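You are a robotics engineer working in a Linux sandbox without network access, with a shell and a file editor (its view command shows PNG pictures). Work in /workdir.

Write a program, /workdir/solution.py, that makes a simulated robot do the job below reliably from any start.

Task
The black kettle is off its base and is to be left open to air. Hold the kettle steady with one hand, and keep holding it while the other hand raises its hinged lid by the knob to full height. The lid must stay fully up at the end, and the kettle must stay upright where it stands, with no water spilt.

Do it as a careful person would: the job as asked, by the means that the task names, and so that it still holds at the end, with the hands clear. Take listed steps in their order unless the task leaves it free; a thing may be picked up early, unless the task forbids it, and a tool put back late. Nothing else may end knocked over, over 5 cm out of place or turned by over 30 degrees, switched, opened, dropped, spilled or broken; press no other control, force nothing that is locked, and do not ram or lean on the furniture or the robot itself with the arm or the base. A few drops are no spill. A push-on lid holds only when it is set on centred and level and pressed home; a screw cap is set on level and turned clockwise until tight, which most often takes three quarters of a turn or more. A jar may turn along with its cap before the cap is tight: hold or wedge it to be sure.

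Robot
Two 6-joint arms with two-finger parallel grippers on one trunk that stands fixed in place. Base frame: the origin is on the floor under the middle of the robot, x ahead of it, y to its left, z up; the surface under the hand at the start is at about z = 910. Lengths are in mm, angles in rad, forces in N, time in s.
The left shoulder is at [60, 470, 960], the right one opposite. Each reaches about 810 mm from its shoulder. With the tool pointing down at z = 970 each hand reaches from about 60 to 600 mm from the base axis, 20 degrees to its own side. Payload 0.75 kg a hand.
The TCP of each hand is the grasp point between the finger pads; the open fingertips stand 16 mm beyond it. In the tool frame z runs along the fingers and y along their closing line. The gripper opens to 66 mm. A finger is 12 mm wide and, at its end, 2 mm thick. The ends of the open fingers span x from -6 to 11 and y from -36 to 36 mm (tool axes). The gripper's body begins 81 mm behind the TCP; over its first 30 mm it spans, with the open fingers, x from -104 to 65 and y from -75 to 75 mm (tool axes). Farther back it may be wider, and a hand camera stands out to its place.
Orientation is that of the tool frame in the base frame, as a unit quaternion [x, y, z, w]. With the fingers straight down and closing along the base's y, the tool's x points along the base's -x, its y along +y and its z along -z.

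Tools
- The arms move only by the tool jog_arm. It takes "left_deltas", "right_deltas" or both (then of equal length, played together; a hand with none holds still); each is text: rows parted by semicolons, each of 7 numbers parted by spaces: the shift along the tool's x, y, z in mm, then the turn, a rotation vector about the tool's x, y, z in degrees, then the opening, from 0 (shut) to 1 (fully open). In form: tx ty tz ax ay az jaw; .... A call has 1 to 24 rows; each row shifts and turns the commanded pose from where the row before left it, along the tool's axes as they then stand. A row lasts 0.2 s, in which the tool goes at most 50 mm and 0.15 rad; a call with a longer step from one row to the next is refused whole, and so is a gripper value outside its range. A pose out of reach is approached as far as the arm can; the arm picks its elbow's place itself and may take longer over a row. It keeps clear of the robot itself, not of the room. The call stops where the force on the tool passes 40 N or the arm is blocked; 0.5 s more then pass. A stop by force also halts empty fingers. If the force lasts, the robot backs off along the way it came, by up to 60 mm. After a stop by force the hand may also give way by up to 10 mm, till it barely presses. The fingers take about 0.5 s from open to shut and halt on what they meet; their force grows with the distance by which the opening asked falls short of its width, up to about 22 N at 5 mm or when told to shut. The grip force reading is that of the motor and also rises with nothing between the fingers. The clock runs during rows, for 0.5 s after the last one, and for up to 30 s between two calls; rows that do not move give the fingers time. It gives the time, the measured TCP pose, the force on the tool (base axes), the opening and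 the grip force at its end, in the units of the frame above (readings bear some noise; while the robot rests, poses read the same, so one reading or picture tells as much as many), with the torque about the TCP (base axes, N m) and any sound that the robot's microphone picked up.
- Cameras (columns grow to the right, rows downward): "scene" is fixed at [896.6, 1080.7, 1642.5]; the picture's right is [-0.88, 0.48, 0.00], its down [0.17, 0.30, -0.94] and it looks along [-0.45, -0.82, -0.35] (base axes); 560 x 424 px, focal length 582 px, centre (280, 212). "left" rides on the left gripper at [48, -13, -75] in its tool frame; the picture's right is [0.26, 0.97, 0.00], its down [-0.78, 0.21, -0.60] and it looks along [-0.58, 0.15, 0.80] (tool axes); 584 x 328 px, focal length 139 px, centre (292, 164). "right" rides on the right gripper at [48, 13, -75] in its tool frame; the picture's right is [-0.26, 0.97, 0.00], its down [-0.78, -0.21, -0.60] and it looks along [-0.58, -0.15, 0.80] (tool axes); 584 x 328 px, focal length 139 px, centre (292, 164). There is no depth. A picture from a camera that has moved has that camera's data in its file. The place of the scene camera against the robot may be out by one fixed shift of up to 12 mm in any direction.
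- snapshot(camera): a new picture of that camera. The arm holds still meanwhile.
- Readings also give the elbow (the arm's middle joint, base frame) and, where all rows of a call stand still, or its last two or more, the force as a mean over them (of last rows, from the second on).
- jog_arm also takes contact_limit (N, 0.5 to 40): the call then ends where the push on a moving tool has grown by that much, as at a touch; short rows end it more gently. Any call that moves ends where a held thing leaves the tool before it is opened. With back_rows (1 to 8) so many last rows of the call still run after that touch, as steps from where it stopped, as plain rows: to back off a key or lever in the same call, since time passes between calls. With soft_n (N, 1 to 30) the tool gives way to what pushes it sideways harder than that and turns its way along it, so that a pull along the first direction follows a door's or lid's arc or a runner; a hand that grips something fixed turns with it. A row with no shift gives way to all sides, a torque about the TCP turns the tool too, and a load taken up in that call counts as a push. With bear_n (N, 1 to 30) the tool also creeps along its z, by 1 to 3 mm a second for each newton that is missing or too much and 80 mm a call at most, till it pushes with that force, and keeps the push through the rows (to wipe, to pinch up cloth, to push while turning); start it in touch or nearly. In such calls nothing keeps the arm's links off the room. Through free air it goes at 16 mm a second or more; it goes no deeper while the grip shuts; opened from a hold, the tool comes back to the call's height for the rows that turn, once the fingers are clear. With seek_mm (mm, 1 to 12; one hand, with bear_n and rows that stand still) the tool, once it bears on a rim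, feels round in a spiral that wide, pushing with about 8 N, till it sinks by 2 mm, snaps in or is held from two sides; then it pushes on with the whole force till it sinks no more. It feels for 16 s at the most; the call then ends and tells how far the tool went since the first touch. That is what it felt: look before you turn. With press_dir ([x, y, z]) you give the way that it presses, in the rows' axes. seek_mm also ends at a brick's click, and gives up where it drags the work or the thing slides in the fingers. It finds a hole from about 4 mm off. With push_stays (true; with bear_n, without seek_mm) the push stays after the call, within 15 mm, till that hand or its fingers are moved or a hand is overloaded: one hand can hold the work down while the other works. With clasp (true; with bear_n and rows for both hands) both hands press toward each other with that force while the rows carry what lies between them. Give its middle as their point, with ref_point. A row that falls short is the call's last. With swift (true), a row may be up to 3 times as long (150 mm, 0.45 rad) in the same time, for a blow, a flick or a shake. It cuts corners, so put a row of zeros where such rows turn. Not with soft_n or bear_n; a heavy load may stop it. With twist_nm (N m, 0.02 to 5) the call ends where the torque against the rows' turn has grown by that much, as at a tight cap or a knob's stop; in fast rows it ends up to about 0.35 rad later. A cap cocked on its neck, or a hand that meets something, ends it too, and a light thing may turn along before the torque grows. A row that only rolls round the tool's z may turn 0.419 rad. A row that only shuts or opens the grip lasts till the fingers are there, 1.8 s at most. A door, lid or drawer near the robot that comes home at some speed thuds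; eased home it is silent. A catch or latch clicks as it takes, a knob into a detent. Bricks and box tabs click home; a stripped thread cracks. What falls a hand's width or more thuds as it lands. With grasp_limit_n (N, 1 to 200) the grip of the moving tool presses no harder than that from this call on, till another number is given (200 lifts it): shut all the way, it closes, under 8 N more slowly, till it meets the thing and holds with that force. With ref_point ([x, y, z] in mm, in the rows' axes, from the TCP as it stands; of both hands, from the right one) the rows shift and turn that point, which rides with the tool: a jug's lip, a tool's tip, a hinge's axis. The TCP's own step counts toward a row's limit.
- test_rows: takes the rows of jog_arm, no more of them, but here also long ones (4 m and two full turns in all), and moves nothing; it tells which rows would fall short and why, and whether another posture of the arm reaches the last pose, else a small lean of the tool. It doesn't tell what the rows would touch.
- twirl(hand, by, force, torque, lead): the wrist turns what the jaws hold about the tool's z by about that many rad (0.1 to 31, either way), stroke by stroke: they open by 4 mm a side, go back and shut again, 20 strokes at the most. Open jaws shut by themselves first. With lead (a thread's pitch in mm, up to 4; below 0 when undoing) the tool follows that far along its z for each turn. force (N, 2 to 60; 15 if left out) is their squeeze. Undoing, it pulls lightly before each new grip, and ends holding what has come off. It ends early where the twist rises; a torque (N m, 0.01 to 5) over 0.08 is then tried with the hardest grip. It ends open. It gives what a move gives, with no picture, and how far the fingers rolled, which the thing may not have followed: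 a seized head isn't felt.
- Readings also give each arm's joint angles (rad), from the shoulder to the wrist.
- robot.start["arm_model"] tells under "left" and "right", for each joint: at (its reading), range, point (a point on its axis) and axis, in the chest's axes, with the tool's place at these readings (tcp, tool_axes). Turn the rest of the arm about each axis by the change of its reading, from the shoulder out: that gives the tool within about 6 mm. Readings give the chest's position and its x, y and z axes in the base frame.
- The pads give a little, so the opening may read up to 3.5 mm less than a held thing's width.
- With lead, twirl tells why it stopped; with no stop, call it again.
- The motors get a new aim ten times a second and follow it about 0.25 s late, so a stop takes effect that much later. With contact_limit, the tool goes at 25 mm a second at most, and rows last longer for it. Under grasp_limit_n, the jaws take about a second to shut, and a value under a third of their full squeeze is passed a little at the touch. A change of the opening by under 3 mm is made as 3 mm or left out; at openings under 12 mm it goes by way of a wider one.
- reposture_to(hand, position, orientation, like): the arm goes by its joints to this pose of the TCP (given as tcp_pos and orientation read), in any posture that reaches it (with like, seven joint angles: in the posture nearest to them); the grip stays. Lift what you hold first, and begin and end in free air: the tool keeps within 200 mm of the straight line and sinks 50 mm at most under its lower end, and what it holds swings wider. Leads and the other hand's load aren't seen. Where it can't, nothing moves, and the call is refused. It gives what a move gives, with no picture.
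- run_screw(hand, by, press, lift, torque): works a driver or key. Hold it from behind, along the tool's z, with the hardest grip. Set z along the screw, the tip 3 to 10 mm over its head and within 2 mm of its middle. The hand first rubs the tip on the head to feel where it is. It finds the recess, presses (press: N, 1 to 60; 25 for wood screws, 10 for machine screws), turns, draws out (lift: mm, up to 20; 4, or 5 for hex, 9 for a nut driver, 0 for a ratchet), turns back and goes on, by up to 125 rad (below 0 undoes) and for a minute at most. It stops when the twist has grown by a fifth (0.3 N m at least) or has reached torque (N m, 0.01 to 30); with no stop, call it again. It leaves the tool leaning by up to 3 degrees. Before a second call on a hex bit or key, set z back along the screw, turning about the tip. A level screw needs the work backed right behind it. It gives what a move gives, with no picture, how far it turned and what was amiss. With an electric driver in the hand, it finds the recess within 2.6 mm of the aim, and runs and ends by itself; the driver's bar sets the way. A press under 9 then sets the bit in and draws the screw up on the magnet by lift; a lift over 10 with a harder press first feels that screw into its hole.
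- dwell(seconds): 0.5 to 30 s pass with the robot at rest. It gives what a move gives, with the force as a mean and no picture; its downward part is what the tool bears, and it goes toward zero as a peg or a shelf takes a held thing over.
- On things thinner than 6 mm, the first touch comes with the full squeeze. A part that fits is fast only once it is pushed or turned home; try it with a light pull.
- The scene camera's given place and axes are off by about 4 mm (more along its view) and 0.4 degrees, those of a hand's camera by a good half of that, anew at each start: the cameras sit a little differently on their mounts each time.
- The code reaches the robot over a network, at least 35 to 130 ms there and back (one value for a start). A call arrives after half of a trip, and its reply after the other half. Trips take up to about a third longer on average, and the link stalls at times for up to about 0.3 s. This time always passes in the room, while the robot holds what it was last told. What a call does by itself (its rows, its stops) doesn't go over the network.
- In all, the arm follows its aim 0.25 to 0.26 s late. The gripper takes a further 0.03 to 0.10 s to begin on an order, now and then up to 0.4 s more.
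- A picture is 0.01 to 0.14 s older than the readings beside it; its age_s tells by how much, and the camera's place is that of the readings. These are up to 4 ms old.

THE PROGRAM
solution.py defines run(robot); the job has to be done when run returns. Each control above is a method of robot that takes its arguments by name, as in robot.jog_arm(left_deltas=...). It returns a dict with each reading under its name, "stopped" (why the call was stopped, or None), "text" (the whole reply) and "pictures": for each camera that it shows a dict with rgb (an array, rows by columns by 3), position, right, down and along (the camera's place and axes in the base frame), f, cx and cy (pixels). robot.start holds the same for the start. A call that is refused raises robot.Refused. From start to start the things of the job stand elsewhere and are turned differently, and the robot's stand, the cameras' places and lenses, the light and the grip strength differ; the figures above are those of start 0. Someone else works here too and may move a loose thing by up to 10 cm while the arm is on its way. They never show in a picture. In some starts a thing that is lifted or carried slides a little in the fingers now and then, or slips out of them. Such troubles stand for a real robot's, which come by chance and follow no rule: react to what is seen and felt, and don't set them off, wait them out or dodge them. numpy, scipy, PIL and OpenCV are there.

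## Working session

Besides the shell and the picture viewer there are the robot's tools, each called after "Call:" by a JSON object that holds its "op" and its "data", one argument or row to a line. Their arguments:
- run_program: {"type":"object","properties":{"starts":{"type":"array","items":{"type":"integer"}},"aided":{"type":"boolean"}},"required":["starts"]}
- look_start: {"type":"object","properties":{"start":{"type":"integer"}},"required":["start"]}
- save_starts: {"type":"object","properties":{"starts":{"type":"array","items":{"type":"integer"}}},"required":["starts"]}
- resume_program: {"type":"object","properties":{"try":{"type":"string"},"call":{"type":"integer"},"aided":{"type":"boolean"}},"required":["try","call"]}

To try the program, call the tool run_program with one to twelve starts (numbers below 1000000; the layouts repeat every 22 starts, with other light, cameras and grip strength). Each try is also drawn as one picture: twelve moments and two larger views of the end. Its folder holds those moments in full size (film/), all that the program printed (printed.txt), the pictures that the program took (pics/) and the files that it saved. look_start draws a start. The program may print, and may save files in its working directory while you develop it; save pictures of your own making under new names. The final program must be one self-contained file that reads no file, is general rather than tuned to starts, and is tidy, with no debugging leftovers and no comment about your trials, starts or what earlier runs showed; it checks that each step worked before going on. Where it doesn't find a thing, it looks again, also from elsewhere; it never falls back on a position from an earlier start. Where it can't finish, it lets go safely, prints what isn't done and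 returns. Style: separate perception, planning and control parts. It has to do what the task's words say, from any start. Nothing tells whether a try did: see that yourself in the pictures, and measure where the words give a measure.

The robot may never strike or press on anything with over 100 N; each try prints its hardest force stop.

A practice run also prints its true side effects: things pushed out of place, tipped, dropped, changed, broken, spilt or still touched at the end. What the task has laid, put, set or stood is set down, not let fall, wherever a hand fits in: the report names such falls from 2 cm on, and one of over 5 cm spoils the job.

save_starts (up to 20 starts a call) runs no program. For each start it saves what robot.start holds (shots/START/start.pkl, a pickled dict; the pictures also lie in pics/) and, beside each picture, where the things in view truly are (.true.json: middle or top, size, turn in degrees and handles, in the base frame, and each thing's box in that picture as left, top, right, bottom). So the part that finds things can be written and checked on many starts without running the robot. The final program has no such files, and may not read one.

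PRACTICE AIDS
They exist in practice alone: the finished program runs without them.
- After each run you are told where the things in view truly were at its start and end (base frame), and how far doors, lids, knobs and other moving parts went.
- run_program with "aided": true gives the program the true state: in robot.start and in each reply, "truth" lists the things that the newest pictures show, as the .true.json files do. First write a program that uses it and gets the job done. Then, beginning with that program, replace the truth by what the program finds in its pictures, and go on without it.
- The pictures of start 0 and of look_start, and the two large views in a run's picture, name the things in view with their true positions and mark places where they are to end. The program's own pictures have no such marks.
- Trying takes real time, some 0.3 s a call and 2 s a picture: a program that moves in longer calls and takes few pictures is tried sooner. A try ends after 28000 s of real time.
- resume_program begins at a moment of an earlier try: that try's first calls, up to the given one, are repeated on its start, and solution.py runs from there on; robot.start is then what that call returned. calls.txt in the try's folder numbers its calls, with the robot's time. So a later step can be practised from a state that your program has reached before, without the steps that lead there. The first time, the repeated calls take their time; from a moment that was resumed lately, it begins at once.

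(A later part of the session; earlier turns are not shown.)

View /workdir/dev/m.png

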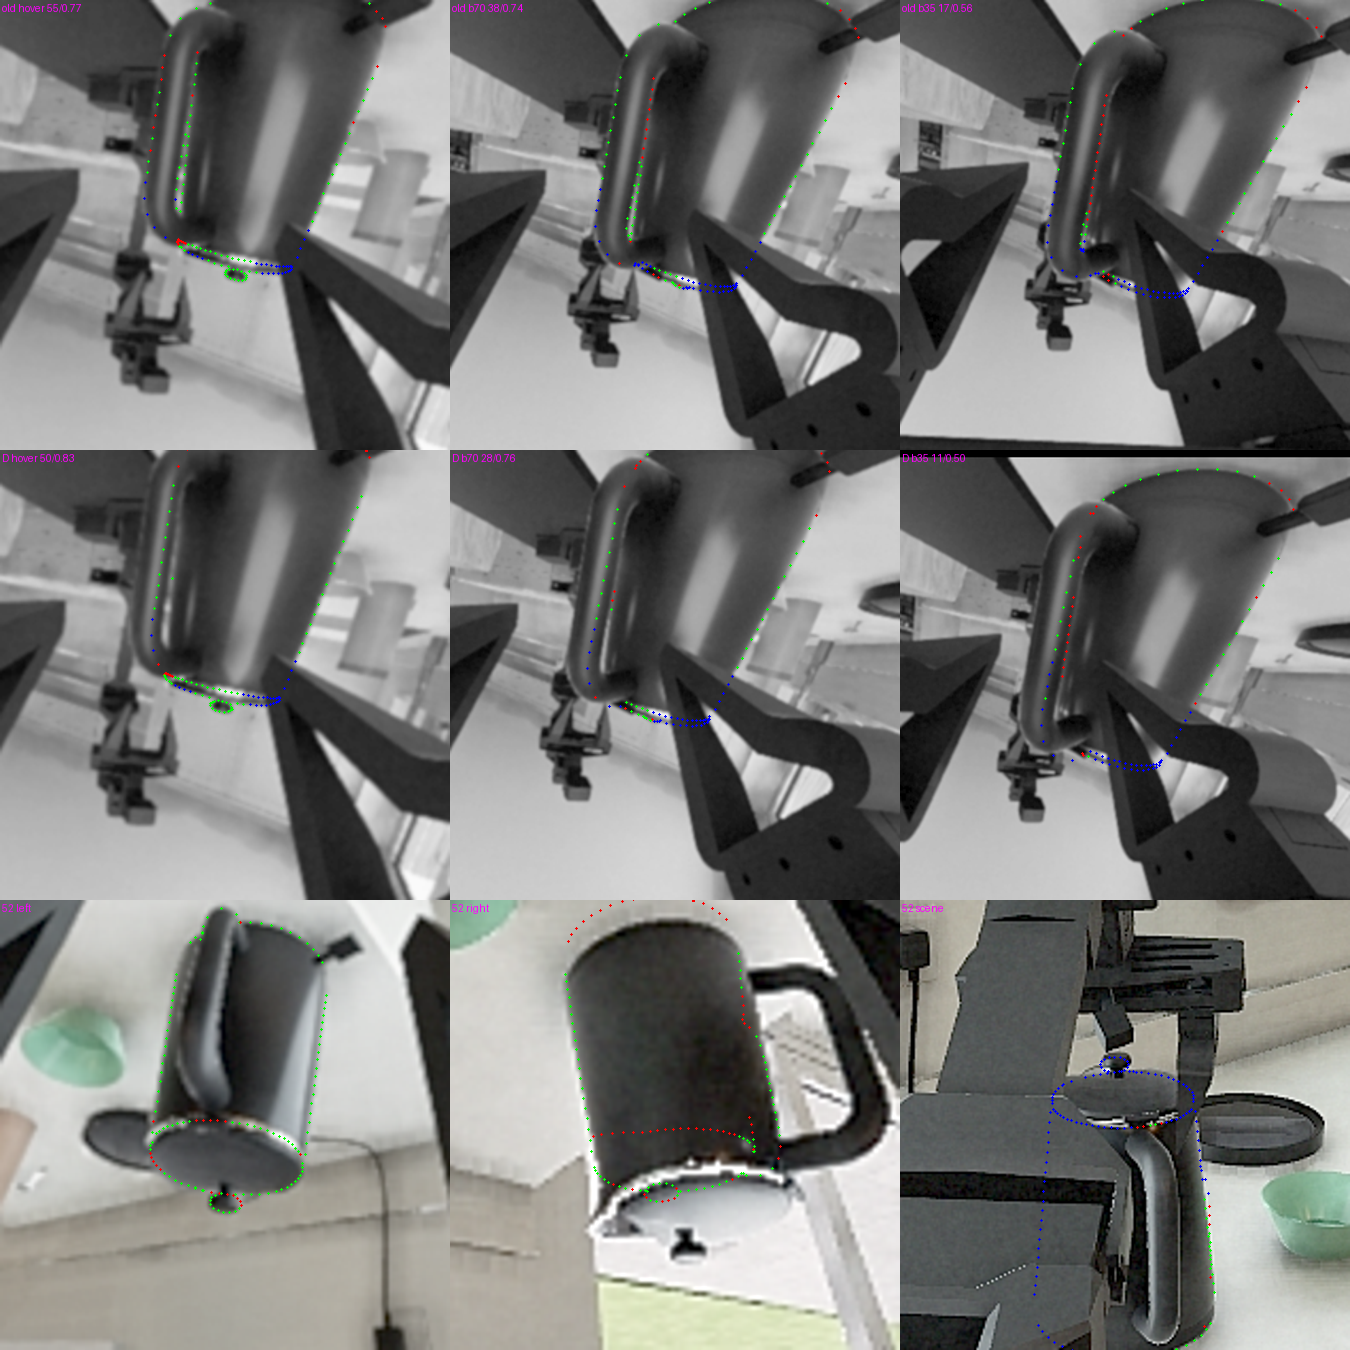

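```bash
cd /workdir; wc -l src/*.py; cat src/a_geom.py src/b_see.py
```

```text
  166 src/a_geom.py
  400 src/b_see.py
  253 src/c_plan.py
  139 src/d_ctl.py
  214 src/e_job.py
 1172 total
"""Hold the kettle with one hand and raise its lid by the knob with the other.

Lengths are in mm and angles in rad; poses are 4 x 4 matrices. The kettle's own
frame has its origin under the middle of the body, x toward the handle and z up.
"""
from dataclasses import dataclass
from functools import cached_property
from itertools import product
from typing import Callable

import cv2
import numpy as np
from scipy.spatial.transform import Rotation

SIDES = ("left", "right")
COUNTER_Z = 910.0
MAST_X, MAST_R = -210.0, 50.0
JAW_MAX = 66.0


class Failed(Exception):
    """A step did not work."""


# ----------------------------------------------------------------------------
# Geometry
# ----------------------------------------------------------------------------

def unit(v):
    return v / np.maximum(np.linalg.norm(v, axis=-1, keepdims=True), 1e-9)


def turn(axis, angle):
    """Poses turned about a coordinate axis (0, 1 or 2); angle may be an array."""
    angle = np.asarray(angle, float)
    i, j = (axis + 1) % 3, (axis + 2) % 3
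    pose = np.tile(np.eye(4), angle.shape + (1, 1))
    pose[..., i, i] = pose[..., j, j] = np.cos(angle)
    pose[..., j, i] = np.sin(angle)
    pose[..., i, j] = -np.sin(angle)
    return pose


def shift(x=0.0, y=0.0, z=0.0):
    offset = np.stack(np.broadcast_arrays(x, y, z), -1)
    pose = np.tile(np.eye(4), offset.shape[:-1] + (1, 1))
    pose[..., :3, 3] = offset
    return pose


def carry(pose, points):
    """Points (..., n, 3) given in the frame of a pose, in the outer frame."""
    return points @ np.swapaxes(pose[..., :3, :3], -1, -2) + pose[..., None, :3, 3]


def nudged(pose, step, about):
    """A pose turned by step[:3] about a point and then shifted by step[3:]."""
    change = shift(*(about + step[3:]))
    change[:3, :3] = Rotation.from_rotvec(step[:3]).as_matrix()
    return change @ shift(*-about) @ pose


def difference(to, start, point=(0.0, 0.0, 0.0)):
    """Rotation vector between two poses, and the shift of a point riding on them."""
    spin = Rotation.from_matrix(to[:3, :3] @ start[:3, :3].T).as_rotvec()
    return np.r_[spin, ((to - start) @ np.r_[point, 1.0])[:3]]


def subdivided(start, poses, length, angle):
    """The poses with others put between, so that no step is longer or turns more than this."""
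    steps = []
    for pose in poses:
        change = difference(pose, start)
        count = int(max(np.linalg.norm(change[3:]) / length, np.linalg.norm(change[:3]) / angle)) + 1
        steps += [nudged(start, change * k / count, start[:3, 3]) for k in range(1, count + 1)]
        start = pose
    return steps


def pointing(azimuth, pitch, roll=0.0):
    """Tool orientation: fingers along the azimuth and pitched down; at roll 0 the camera is below."""
    return turn(2, azimuth) @ turn(1, pitch) @ turn(0, roll) @ turn(1, np.pi / 2)


def upright(pose):
    """The kettle pose that stands level on the counter and is nearest to a fitted one."""
    middle = carry(pose, MIDDLE[None])[0]
    return shift(middle[0], middle[1], COUNTER_Z) @ turn(2, np.arctan2(pose[1, 0], pose[0, 0]))


# ----------------------------------------------------------------------------
# Shapes of the kettle and of the hand
# ----------------------------------------------------------------------------

MIDDLE = np.array([0.0, 0.0, 160.0])
FOOT_R, BODY_R, BODY_TAPER = 77.4, 79.7, 0.1047
RIM_R, RIM_Z, SPOUT_LENGTH, SPOUT_SPAN = 58.9, 194.4, 17.8, 0.66
SPOUT_WALL = np.array([-55.0, 0.0, 194.0])
LID_R, LID_Z, LID_DOME, LID_CUT = 58.6, 198.0, 11.0, -44.5
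HINGE = np.array([58.0, 0.0, 199.0])
# Lid angles: resting on its catch, staying up by itself, counted as fully up, and at its stop.
LID_AJAR, LID_STAYS, LID_UP, LID_OPEN = np.radians([3, 73, 79.5, 82])
KNOB = np.array([-16.2, 0.0, 222.0])
KNOB_RADII = np.array([11.8, 11.8, 5.3])
BAR_X, BAR_SLANT, BAR_R, BAR_HALF_WIDTH = 124.0, 0.043, 10.0, 11.6
HANDLE_TOP, HANDLE_BOTTOM, HANDLE_BEND = 179.0, 41.8, 29.0

# Cross-sections of a finger: z, the range of x, and the range of y beyond its pad.
FINGER = np.array([(16, -6, 7, 0, 3), (2, -9, 11, 0, 8), (-14, -13, 15, 1, 14), (-30, -18, 19, 2, 20),
                   (-44, -22, 25, 3, 25), (-56, -25, 25, 4, 26), (-70, -26, 18, 4, 26)], float)
# Straight edges of the fully open fingers as the left camera sees them, clockwise; the right one's are mirrored.
FINGER_EDGES = np.array([[(14.6, -51.1, -18.4), (9.2, -35.3, 12.6)], [(7.6, -33.1, 14.6), (-1.5, -33.3, 14.6)],
                         [(-28.7, 42.7, -42.4), (-2.7, 33.1, 10.6)], [(0.4, 32.4, 14.6), (6.5, 32.3, 14.6)],
                         [(8.7, 35.1, 12.6), (15.6, 55.8, -25.4)]])
# Spheres (x, y, z, radius) round the rail, the cameras and the wrist.
PALM = np.array([(x, y, -96, 19) for x in (-12, 12) for y in (-58, -35, -12, 12, 35, 58)]
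                + [(-78, 0, -113, 36), (-45, 0, -120, 22), (48, 8, -80, 19), (48, -8, -80, 19),
                   (0, 0, -130, 36), (0, 0, -165, 36), (0, 0, -200, 38)], float)


def finger_corners(opening):
    """Corners of the fingers' sections in the tool frame: (finger, section, corner, 3)."""
    return np.array([[[(x, side * (opening / 2 + y), z) for x in (x0, x1) for y in (y0, y1)]
                      for z, x0, x1, y0, y1 in FINGER] for side in (1, -1)])


def lid_pose(angle):
    """Carries the shut lid to this opening angle, in the kettle's frame."""
    return shift(*HINGE) @ turn(1, angle) @ shift(*-HINGE)


def swing_of(lid):
    """The opening angle of a lid pose in the kettle's frame, told by the knob's place and by the pose's turn."""
    (x0, _, z0), (x1, _, z1) = KNOB - HINGE, carry(lid, KNOB[None])[0] - HINGE
    return np.arctan2(z1, -x1) - np.arctan2(z0, -x0), np.arctan2(lid[0, 2], lid[2, 2])


def bar_x(z):
    return BAR_X + BAR_SLANT * (113 - z)


def rim_radius(bearing):
    """Radius of the rim, spout included, at a bearing from the handle (0 to 2 pi)."""
    return RIM_R + SPOUT_LENGTH * np.cos(np.clip((bearing - np.pi) / SPOUT_SPAN, -1, 1) * np.pi / 2) ** 4


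def kettle_distance(points, lid=0.0):
    """Rough signed distance from points (..., n, 3) in the kettle's frame to its surface."""
    def extruded(a, b):
        return np.hypot(np.maximum(a, 0), np.maximum(b, 0)) + np.minimum(np.maximum(a, b), 0)

    x, y, z = np.moveaxis(points, -1, 0)
    flare = (rim_radius(np.arctan2(y, x) % (2 * np.pi)) - RIM_R) * np.clip((z - 165) / 30, 0, 1)
    body = extruded(np.hypot(x, y) - (BODY_R - BODY_TAPER * z + flare), abs(z - 98) - 97.5)
    loop = extruded(x - bar_x(z) + HANDLE_BEND, abs(z - (HANDLE_TOP + HANDLE_BOTTOM) / 2)
                    - (HANDLE_TOP - HANDLE_BOTTOM) / 2 + HANDLE_BEND) - HANDLE_BEND
    handle = extruded(np.hypot(loop, y) - BAR_R, 50 - x)
    on_lid = carry(lid_pose(-np.asarray(lid)), points)
    x, y, z = np.moveaxis(on_lid, -1, 0)
    r = np.hypot(x, y)
    dome = LID_Z + LID_DOME * np.sqrt(np.clip(1 - (r / LID_R) ** 2, 0, 1))
    cover = extruded(np.maximum(r - LID_R, LID_CUT - x), np.maximum(z - dome, RIM_Z + 1 - z))
    knob = extruded(np.hypot(x - KNOB[0], y) - 6.5, abs(z - KNOB[2])) - KNOB_RADII[2]
    return np.minimum(np.minimum(body, handle), np.minimum(cover, knob))


# ----------------------------------------------------------------------------
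# Perception
# ----------------------------------------------------------------------------

BODY, HANDLE, RIM, LID, GRIP = range(5)
OUTER_PARTS = (BODY, HANDLE, LID, GRIP)
LEAST_SCORE = 15.0


class View:
    """A picture with its camera, and a mask of the pixels that the robot does not cover.

    The camera's pose is in doubt by a tilt (degrees) and an offset.
    """

    def __init__(self, picture, tilt=3.5, offset=5.0):
        self.tilt, self.offset = tilt, offset
        self.eye = np.array(picture["position"], float)
        self.axes = np.array([picture["right"], picture["down"], picture["along"]], float)
        self.focal = picture["f"]
        self.centre = np.array([picture["cx"], picture["cy"]]) - 0.5
        grey = np.asarray(picture["rgb"], np.float32).mean(2) / 255
        self.tone = cv2.GaussianBlur(np.sqrt(grey + 0.01), (0, 0), 0.7)
        self.free = np.ones(grey.shape, np.float32)

    @cached_property
    def edge_maps(self):
        """For each of 16 directions, how far each pixel speaks for the edge of a dark thing near it."""
        slopes = np.stack([cv2.Sobel(self.tone, -1, 1, 0), cv2.Sobel(self.tone, -1, 0, 1)], -1) / 8
        dark = np.clip((0.8 - cv2.erode(self.tone, np.ones((5, 5)))) / 0.2, 0, 1) * self.free
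        maps = []
        for direction in circle(16)[:, :2]:
            slope = slopes @ direction
            edge = dark * np.clip(slope / 0.05, 0, 1) * (slope > 0.9 * np.linalg.norm(slopes, axis=-1))
            maps.append(self.free * (cv2.GaussianBlur(cv2.dilate(edge, np.ones((3, 3))), (0, 0), 1.2) - 0.25))
        return np.pad(maps, ((0, 0), (1, 1), (1, 1)))

    def project(self, points):
        local = (points - self.eye) @ self.axes.T
        return self.centre + self.focal * local[..., :2] / np.maximum(local[..., 2:], 1.0)

    def sample(self, image, pixels):
        grid = pixels.astype(np.float32).reshape(-1, pixels.shape[-2], 2)
        return cv2.remap(image, grid, None, cv2.INTER_LINEAR).reshape(pixels.shape[:-1])

    def across(self, pixels, normals, offsets):
        """Brightness along the normals through some pixels, and where it is not covered."""
        line = pixels[:, None] + normals[:, None] * offsets[:, None]
        along = normals[:, None, ::-1] * [1, -1]
        tone = sum(self.sample(self.tone, line + k * along) for k in (-1, 0, 1)) / 3
        return tone, self.sample(self.free, line) > 0.99

    def cover(self, points, margin):
        """Masks the hull of these points, widened by a margin in pixels."""
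        hull = cv2.convexHull(np.clip(self.project(points), -4000, 4000).round().astype(np.int32))
        cv2.fillConvexPoly(self.free, hull, 0.0)
        cv2.polylines(self.free, [hull], True, 0.0, 2 * margin + 1)

    def cover_fingers(self, tool, opening, margin):
        for finger in finger_corners(opening):
            for near, far in zip(finger, finger[1:]):
                self.cover(carry(tool, np.vstack([near, far])), margin)

    def cover_spheres(self, centres, radii):
        ball = unit(np.array(list(product((-1, -0.4, 0.4, 1), repeat=3))))
        for centre, radius in zip(centres, radii):
            if (centre - self.eye) @ self.axes[2] > radius:
                self.cover(centre + (radius + 8) * ball, 1)


def circle(count):
    angle = np.arange(count) * 2 * np.pi / count
    return np.stack([np.cos(angle), np.sin(angle), np.zeros(count)], -1)


def ring_outline(eye, centres, first, radii, slope=0.0):
    """Outline points and normals of a shape made of rings, each spanned by first and the y axis."""
    second = np.array([0.0, 1.0, 0.0])
    axis = np.cross(first, second)
    a, b, height = (((eye - centres) * v).sum(-1) for v in (first, second, axis))
    cosine = (radii - slope * height) / np.hypot(a, b)
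    angle = (np.arctan2(b, a) + [[1], [-1]] * np.arccos(np.clip(cosine, -1, 1)))[..., None]
    radial = np.cos(angle) * first + np.sin(angle) * second
    seen = abs(cosine) < 1
    return ((centres + radii[:, None] * radial)[:, seen].reshape(-1, 3),
            unit(radial + slope * axis)[:, seen].reshape(-1, 3))


def ellipsoid_outline(eye, centre, radii, count):
    toward = (eye - centre) / radii
    distance = np.linalg.norm(toward)
    first = unit(np.cross(toward, [0.01, 0.02, 1.0]))
    frame = np.array([first, np.cross(unit(toward), first), unit(toward)])
    sphere = toward / distance ** 2 + np.sqrt(max(1 - distance ** -2, 0)) * circle(count) @ frame
    return centre + sphere * radii, unit(sphere / radii)


def edge_outline(eye, points, tangents, outward):
    normals = unit(np.cross(tangents, points - eye))
    return points, normals * np.sign((normals * outward).sum(-1, keepdims=True))


def handle_rings():
    """Centres of the handle's cross-sections, and the outward direction at each."""
    top, bottom, inner = HANDLE_TOP - HANDLE_BEND, HANDLE_BOTTOM + HANDLE_BEND, -HANDLE_BEND
    quarter = np.linspace(0, np.pi / 2, 6)
    rows = ([(x, top, 0) for x in np.linspace(inner - 26, inner - 6, 4)] + [(inner, top, a) for a in quarter]
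            + [(inner, z, np.pi / 2) for z in np.linspace(top - 7, bottom + 7, 10)]
            + [(inner, bottom, a + np.pi / 2) for a in quarter] + [(inner - x, bottom, np.pi) for x in (7, 14)])
    x, z, angle = np.array(rows).T
    outward = np.stack([np.sin(angle), 0 * x, np.cos(angle)], -1)
    centres = np.stack([x, 0 * x, z], -1) + HANDLE_BEND * outward
    centres[:, 0] += bar_x(centres[:, 2])
    return centres, outward


def outline(eye, lid=0.0):
    """The kettle's edges that show from a point in its frame: points, outward normals and parts."""
    up = np.array([0.0, 0.0, 1.0])
    heights = np.linspace(18, 186, 20)
    pieces = [(BODY, *ring_outline(eye, heights[:, None] * up, np.array([1.0, 0, 0]),
                                   BODY_R - BODY_TAPER * heights, BODY_TAPER))]
    radial = circle(48)
    radial = radial[(radial @ eye) > FOOT_R]
    pieces.append((BODY, *edge_outline(eye, FOOT_R * radial + up, np.cross(up, radial), radial - up)))

    centres, outward = handle_rings()
    widen = np.array([1, BAR_HALF_WIDTH / BAR_R, 1])
    points, normals = ring_outline(eye / widen, centres, outward, np.full(len(centres), BAR_R))
    pieces.append((HANDLE, points * widen, unit(normals / widen)))

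    rim = circle(72) * rim_radius(np.arange(72) * 2 * np.pi / 72)[:, None] + RIM_Z * up
    tangents = np.roll(rim, -1, 0) - np.roll(rim, 1, 0)
    outward = unit(np.cross(tangents, up))
    facing = (unit(eye - rim) * outward).sum(-1)
    near, far = facing > 0.2, (facing < -0.1) & (lid > 0.5) & (eye[2] > RIM_Z)
    pieces.append((RIM, *edge_outline(eye, rim[near], tangents[near], outward[near])))
    pieces.append((BODY, *edge_outline(eye, (rim - 2 * outward)[far], tangents[far], outward[far])))

    raised = lid_pose(lid)
    lid_eye = carry(lid_pose(-lid), eye[None])[0]
    points, normals = ellipsoid_outline(lid_eye, LID_Z * up, np.array([LID_R, LID_R, LID_DOME]), 56)
    real = (points[:, 0] > LID_CUT) & (points[:, 2] > LID_Z - 2.5)
    across = np.linspace(-0.9, 0.9, 11) * np.sqrt(LID_R ** 2 - LID_CUT ** 2)
    crest = LID_DOME * np.sqrt(1 - (across ** 2 + LID_CUT ** 2) / LID_R ** 2)
    crest *= (lid_eye[2] > LID_Z) == (lid_eye[0] > LID_CUT)
    cut = np.stack([np.full(11, LID_CUT), across, LID_Z + crest], -1)
    for part, (points, normals) in ((LID, (points[real], normals[real])),
                                    (LID, edge_outline(lid_eye, cut, np.gradient(cut, axis=0), [-1, 0, 0])),
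                                    (GRIP, ellipsoid_outline(lid_eye, KNOB, KNOB_RADII, 16))):
        pieces.append((part, carry(raised, points), normals @ raised[:3, :3].T))

    parts = np.concatenate([np.full(len(piece[1]), piece[0]) for piece in pieces])
    points, normals = (np.vstack([piece[i] for piece in pieces]) for i in (1, 2))
    rays = unit(eye - points)[:, None] * (3 + np.arange(17)[:, None] ** 1.9)
    height = carry(lid_pose(-lid), points)[:, 2:] - LID_Z
    on_lid = points + (eye - points) * np.clip(height / (height + LID_Z - lid_eye[2]), 0, 1)
    hidden = kettle_distance(np.concatenate([points[:, None] + rays, on_lid[:, None]], 1), lid).min(1) < -1.5
    backed = kettle_distance((points + 2 * normals)[:, None] - rays, lid).min(1) < 0
    shown = ~hidden & (~backed | (parts == RIM) | (parts == GRIP))
    return points[shown], normals[shown], parts[shown]


@dataclass
class Edges:
    """The kettle's outline laid over a picture, with the picture's edge strength across each point."""
    points: np.ndarray
    parts: np.ndarray
    pixels: np.ndarray
    normals: np.ndarray
    strength: np.ndarray
    usable: np.ndarray


def lay_over(view, kettle, lid):
    """The kettle's outline in a picture: its points, their parts, their pixels and the normals there."""
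    points, normals, parts = outline(carry(np.linalg.inv(kettle), view.eye[None])[0], lid)
    pixels = view.project(carry(kettle, points))
    return points, parts, pixels, unit(view.project(carry(kettle, points + 0.5 * normals)) - pixels)


def trace(view, kettle, lid, reach):
    """Dark-to-light steps (bright lines for the rim) within some pixels of the expected outline.

    On the body a soft step counts little: it is the border of a highlight.
    """
    points, parts, pixels, normals = lay_over(view, kettle, lid)
    offsets = np.arange(-reach - 3, reach + 3.1, 0.5)
    tone, free = view.across(pixels, normals, offsets)
    step, inner, outer = tone[:, 8:-4] - tone[:, 4:-8], tone[:, :-12], tone[:, 12:]
    sharpness = np.clip((abs(step) / np.maximum(abs(outer - inner), 1e-3) - 0.38) / 0.1, 0.1, 1)
    ridge = tone[:, 6:-6] - 0.5 * np.maximum(inner, outer) - 0.25 * (inner + outer)
    strength = np.maximum(step, -0.3 * step)
    strength[parts == BODY] *= sharpness[parts == BODY] ** 1.5
    strength[parts == GRIP] = 1.5 * abs(step[parts == GRIP])
    strength[parts == RIM] = np.maximum(ridge[parts == RIM], 0)
    strength *= free[:, 3:-9] & free[:, 9:-3]
    usable = free[:, abs(offsets) <= 2].all(1)
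    return Edges(points, parts, pixels, normals, strength, usable)


def nearest_peaks(strength):
    """Offset and weight of the best edge in each row of strengths, which are half a pixel apart."""
    before, peak, after = strength[:, :-2], strength[:, 1:-1], strength[:, 2:]
    reach = (strength.shape[1] - 1) / 4
    grid = np.linspace(-reach, reach, strength.shape[1])[1:-1]
    offsets = grid + 0.25 * (before - after) / np.minimum(before - 2 * peak + after, -1e-6)
    peak = peak * ((peak >= before) & (peak > after) & (before > 0) & (after > 0) & (peak > 0.025))
    best = np.argmax(peak * np.exp(-0.5 * (grid / (0.8 * reach)) ** 2), 1)
    rows = np.arange(len(best))
    weights = np.clip(peak[rows, best] / 0.12, 0, 1)
    return np.where(weights > 0, offsets[rows, best], 0), weights


def mount_offset(view, tool, side):
    """How far a hand's camera sits from its given place (tool axes), as far as the open fingers tell."""
    mirror = np.array([1, 1 if side == "left" else -1, 1])
    first, last = np.moveaxis(FINGER_EDGES * mirror, 1, 0)
    points = np.linspace(first, last, 6).reshape(-1, 3)
    ahead = points + np.tile(unit(last - first), (6, 1))
    offset = np.zeros(3)
    for reach in (8, 6, 4, 3, 2, 2):
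        pixels = view.project(carry(tool, points - offset))
        normals = unit(view.project(carry(tool, ahead - offset)) - pixels)[:, ::-1] * [1, -1] * mirror[1]
        tone, _ = view.across(pixels, normals, np.arange(-reach - 1, reach + 1.1, 0.5))
        misses, weights = nearest_peaks(np.maximum(tone[:, 4:] - tone[:, :-4], 1e-6))
        slopes = ((view.project(carry(tool, points - offset - np.eye(3)[:, None])) - pixels) * normals).sum(-1)
        weighted = slopes * weights / (1 + (misses / reach) ** 2) ** 2
        offset += np.linalg.solve(weighted @ slopes.T + np.eye(3) / 9, weighted @ misses - offset / 9)
    return offset * (np.mean(weights * (abs(misses) < 1)) > 0.7)


def doubt(kettle, pivot, tilt, offset, slide=0.0, yaw=0.0):
    """Information matrix of a kettle pose as one camera sees it.

    The camera may be tilted about a pivot and offset; the kettle may have slid and turned.
    """
    lever = np.vstack([np.eye(3), np.cross(np.eye(3), carry(kettle, MIDDLE[None])[0] - pivot).T])
    own = np.square([0, 0, np.radians(yaw), np.hypot(offset, slide), np.hypot(offset, slide), offset])
    return np.linalg.inv(lever @ lever.T * np.radians(tilt) ** 2 + np.diag(own))


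def align(view, start, expected, information, lid=0.0, reaches=(10, 7, 5, 3, 3, 2)):
    """Moves a kettle pose till its outline lies on the picture's edges, held back toward the expected one."""
    pose = start
    for reach in reaches:
        edges = trace(view, pose, lid, reach)
        offsets, weights = nearest_peaks(edges.strength)
        goal = edges.pixels + edges.normals * offsets[:, None]
        spread = max(0.4 * reach, 0.7)
        for _ in range(3):
            middle = carry(pose, MIDDLE[None])[0]
            trials = np.array([pose] + [nudged(pose, step, middle) for step in 1e-4 * np.eye(6)])
            misses = ((view.project(carry(trials, edges.points)) - goal) * edges.normals).sum(-1)
            slopes = (misses[1:] - misses[0]) / 1e-4
            weighted = slopes * 0.5 * weights / (1 + (misses[0] / spread) ** 2) ** 2 / min(spread, 2) ** 2
            pull = information @ difference(pose, expected, MIDDLE)
            pose = nudged(pose, -np.linalg.solve(weighted @ slopes.T + information,
                                                 weighted @ misses[0] + pull), middle)
    return pose


@dataclass
class Sighting:
    """The kettle as one picture shows it, with the evidence for that and the share of its outline found."""
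    view: View
    pose: np.ndarray
    lid: float
    score: float
    share: float


def assess(view, kettle, lid):
    """Edges found on the outline count for a pose, and missing ones against it."""
    edges = trace(view, kettle, lid, 2)
    offsets, weights = nearest_peaks(edges.strength)
    found = (weights * np.exp(-0.5 * (offsets / 1.2) ** 2))[edges.usable]
    return Sighting(view, kettle, lid, (found - 0.3).sum(), found.sum() / max(len(found), 1))


def scan(view, kettle, lid, reach, parts):
    """The shift of a pose, up to a reach (x, y, z), that lays these parts best on the picture: score and pose."""
    points, kinds, _, normals = lay_over(view, kettle, lid)
    chosen = np.isin(kinds, parts)
    directions = np.round(np.arctan2(normals[chosen, 1], normals[chosen, 0]) * 8 / np.pi).astype(int)
    step = max(3 * np.linalg.norm(carry(kettle, MIDDLE[None]) - view.eye) / view.focal, 5.0)
    shifts = np.array(list(product(*(step * np.arange(-round(r / step), round(r / step) + 1) for r in reach))))
    pixels = view.project(carry(kettle, points[chosen]) + shifts[:, None]).round()
    column, row = np.moveaxis(np.clip(pixels, -1, view.tone.shape[::-1]).astype(int) + 1, -1, 0)
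    scores = view.edge_maps[directions, row, column].sum(1)
    return scores.max(), shift(*shifts[scores.argmax()]) @ kettle


def fit(view, pose, lid, reaches):
    """The sighting nearest to a pose, for a kettle that stands on the counter."""
    expected = upright(pose)
    information = doubt(expected, view.eye, view.tilt, view.offset, slide=40, yaw=10)
    return assess(view, align(view, pose, expected, information, lid, reaches), lid)


def locate(view, guesses, lids, reach):
    """The best sighting within a reach of some poses, with the lid at one of some angles."""
    scanned = [(*scan(view, pose, lid, (reach,) * 3, OUTER_PARTS), lid)
               for pose, lid in product(guesses, lids)]
    return best_of(fit(view, pose, lid, (10, 7, 5, 3, 3, 2))
                   for _, pose, lid in sorted(scanned, key=lambda item: -item[0])[:3])


def best_of(sightings):
    return max(sightings, key=lambda sighting: sighting.score)


def search(view, lids):
    """Looks for the kettle all over the counter before the robot; gives a sighting for each way it may be turned."""
    cells = [scan(view, shift(x, y, COUNTER_Z), 0.0, (50, 50, 15 + 5 * view.tilt), (BODY, LID))
             for x, y in product(range(250, 651, 100), range(-300, 301, 100))]
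    places = []
    for _, pose in sorted(cells, key=lambda cell: -cell[0]):
        if all(np.linalg.norm(pose[:3, 3] - place[:3, 3]) > 60 for place in places):
            places.append(pose)
    turns = turn(2, np.radians(range(0, 360, 15)))
    found = best_of(locate(view, place @ turns, lids, 12) for place in places[:3])
    return [fit(view, pose, lid, (5, 3, 2)) for pose, lid in product(found.pose @ turns, lids)]


def apart(first, second):
    """How far two kettle poses lie from each other on the counter, and by how many degrees."""
    change = difference(upright(first), upright(second))
    return np.linalg.norm(change[3:]), np.degrees(abs(change[2]))


def agree(first, second):
    distance, angle = apart(first.pose, second.pose)
    return distance < 70 and angle < 16 and first.lid == second.lid


def total(sightings):
    return sum(sighting.score for sighting in sightings)


def vote(searches):
    """The sightings, one a picture at most, that agree best on the kettle; none if the pictures leave it open."""
    def backers(sighting):
        groups = ([s for s in found if s.score > LEAST_SCORE and agree(s, sighting)] for found in searches)
        return [best_of(group) for group in groups if group]

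    leaders = [s for found in searches for s in sorted(found, key=lambda s: -s.score)[:8]]
    groups = sorted(map(backers, leaders), key=total, reverse=True)
    if len(groups[0]) < 2:
        return []
    leader = best_of(groups[0])
    rivals = [group for group in groups if group and not any(agree(other, leader) for other in group)]
    return groups[0] if total(groups[0]) > max(map(total, rivals), default=0) + 10 else []


def mean_pose(sightings):
    """The upright pose in the middle of some sightings."""
    return upright(np.average([upright(s.pose) for s in sightings], axis=0, weights=[s.score for s in sightings]))


def lid_angle(sightings):
    """The angle of the lid that fits some agreeing sightings best."""
    if sightings[0].lid < LID_STAYS:
        return sightings[0].lid
    angles = np.radians(np.arange(64, 91, 2))
    scores = [total(fit(s.view, s.pose, angle, (3, 2, 2)) for s in sightings) for angle in angles]
    return min(np.average(angles, weights=np.exp((scores - np.max(scores)) / 3)), LID_OPEN)


def find_again(view, kettle, lid):
    """The kettle in a new picture, near where another camera saw it; a lid that was ajar may have shut."""
    information = doubt(kettle, view.eye, view.tilt, view.offset, slide=12, yaw=5)

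    def merit(sighting):
        change = difference(sighting.pose, kettle, MIDDLE)
        return 100 * sighting.share - min(change @ information @ change, 12)

    starts = [scan(view, kettle @ turn(2, np.radians(yaw)), lid, (reach,) * 3, OUTER_PARTS)[1]
              for yaw, reach in ((-12, 50), (-6, 20), (0, 50), (6, 20), (12, 50))]
    starts.append(align(view, kettle, kettle, information, lid, (16, 16, 14)))
    best = max((fit(view, pose, lid, (10, 7, 5, 3, 3, 2)) for pose in starts), key=merit)
    ray = unit(carry(best.pose, MIDDLE[None])[0] - view.eye)
    starts = [best.pose, shift(*12 * ray) @ best.pose, shift(*-12 * ray) @ best.pose,
              *best.pose @ turn(2, np.radians([-8, 8]))]
    lids = (lid, 0.0) if lid == LID_AJAR else (lid,)
    return max([best] + [fit(view, pose, angle, (7, 5, 3, 2)) for pose, angle in product(starts, lids)], key=merit)


def track(view, kettle, lid, tool, offset, reaches):
    """The kettle in a picture from a hand that has moved a little since it last saw it."""
    return assess(view, align(view, kettle, kettle, doubt(kettle, tool[:3, 3], 1.5, offset), lid, reaches), lid)


def read_lid(views, kettle):
    """The angle of the lid in some pictures of a kettle that stands upright at about this pose."""
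    best = max(([find_again(view, kettle, lid) for view in views] for lid in (LID_AJAR, LID_OPEN)), key=total)
    sightings = [s for s in best if s.score > LEAST_SCORE and s.share > 0.5]
    if not sightings:
        raise Failed("the kettle is not to be seen in its place")
    return lid_angle(sightings) if sightings[0].lid == LID_OPEN else LID_AJAR
```

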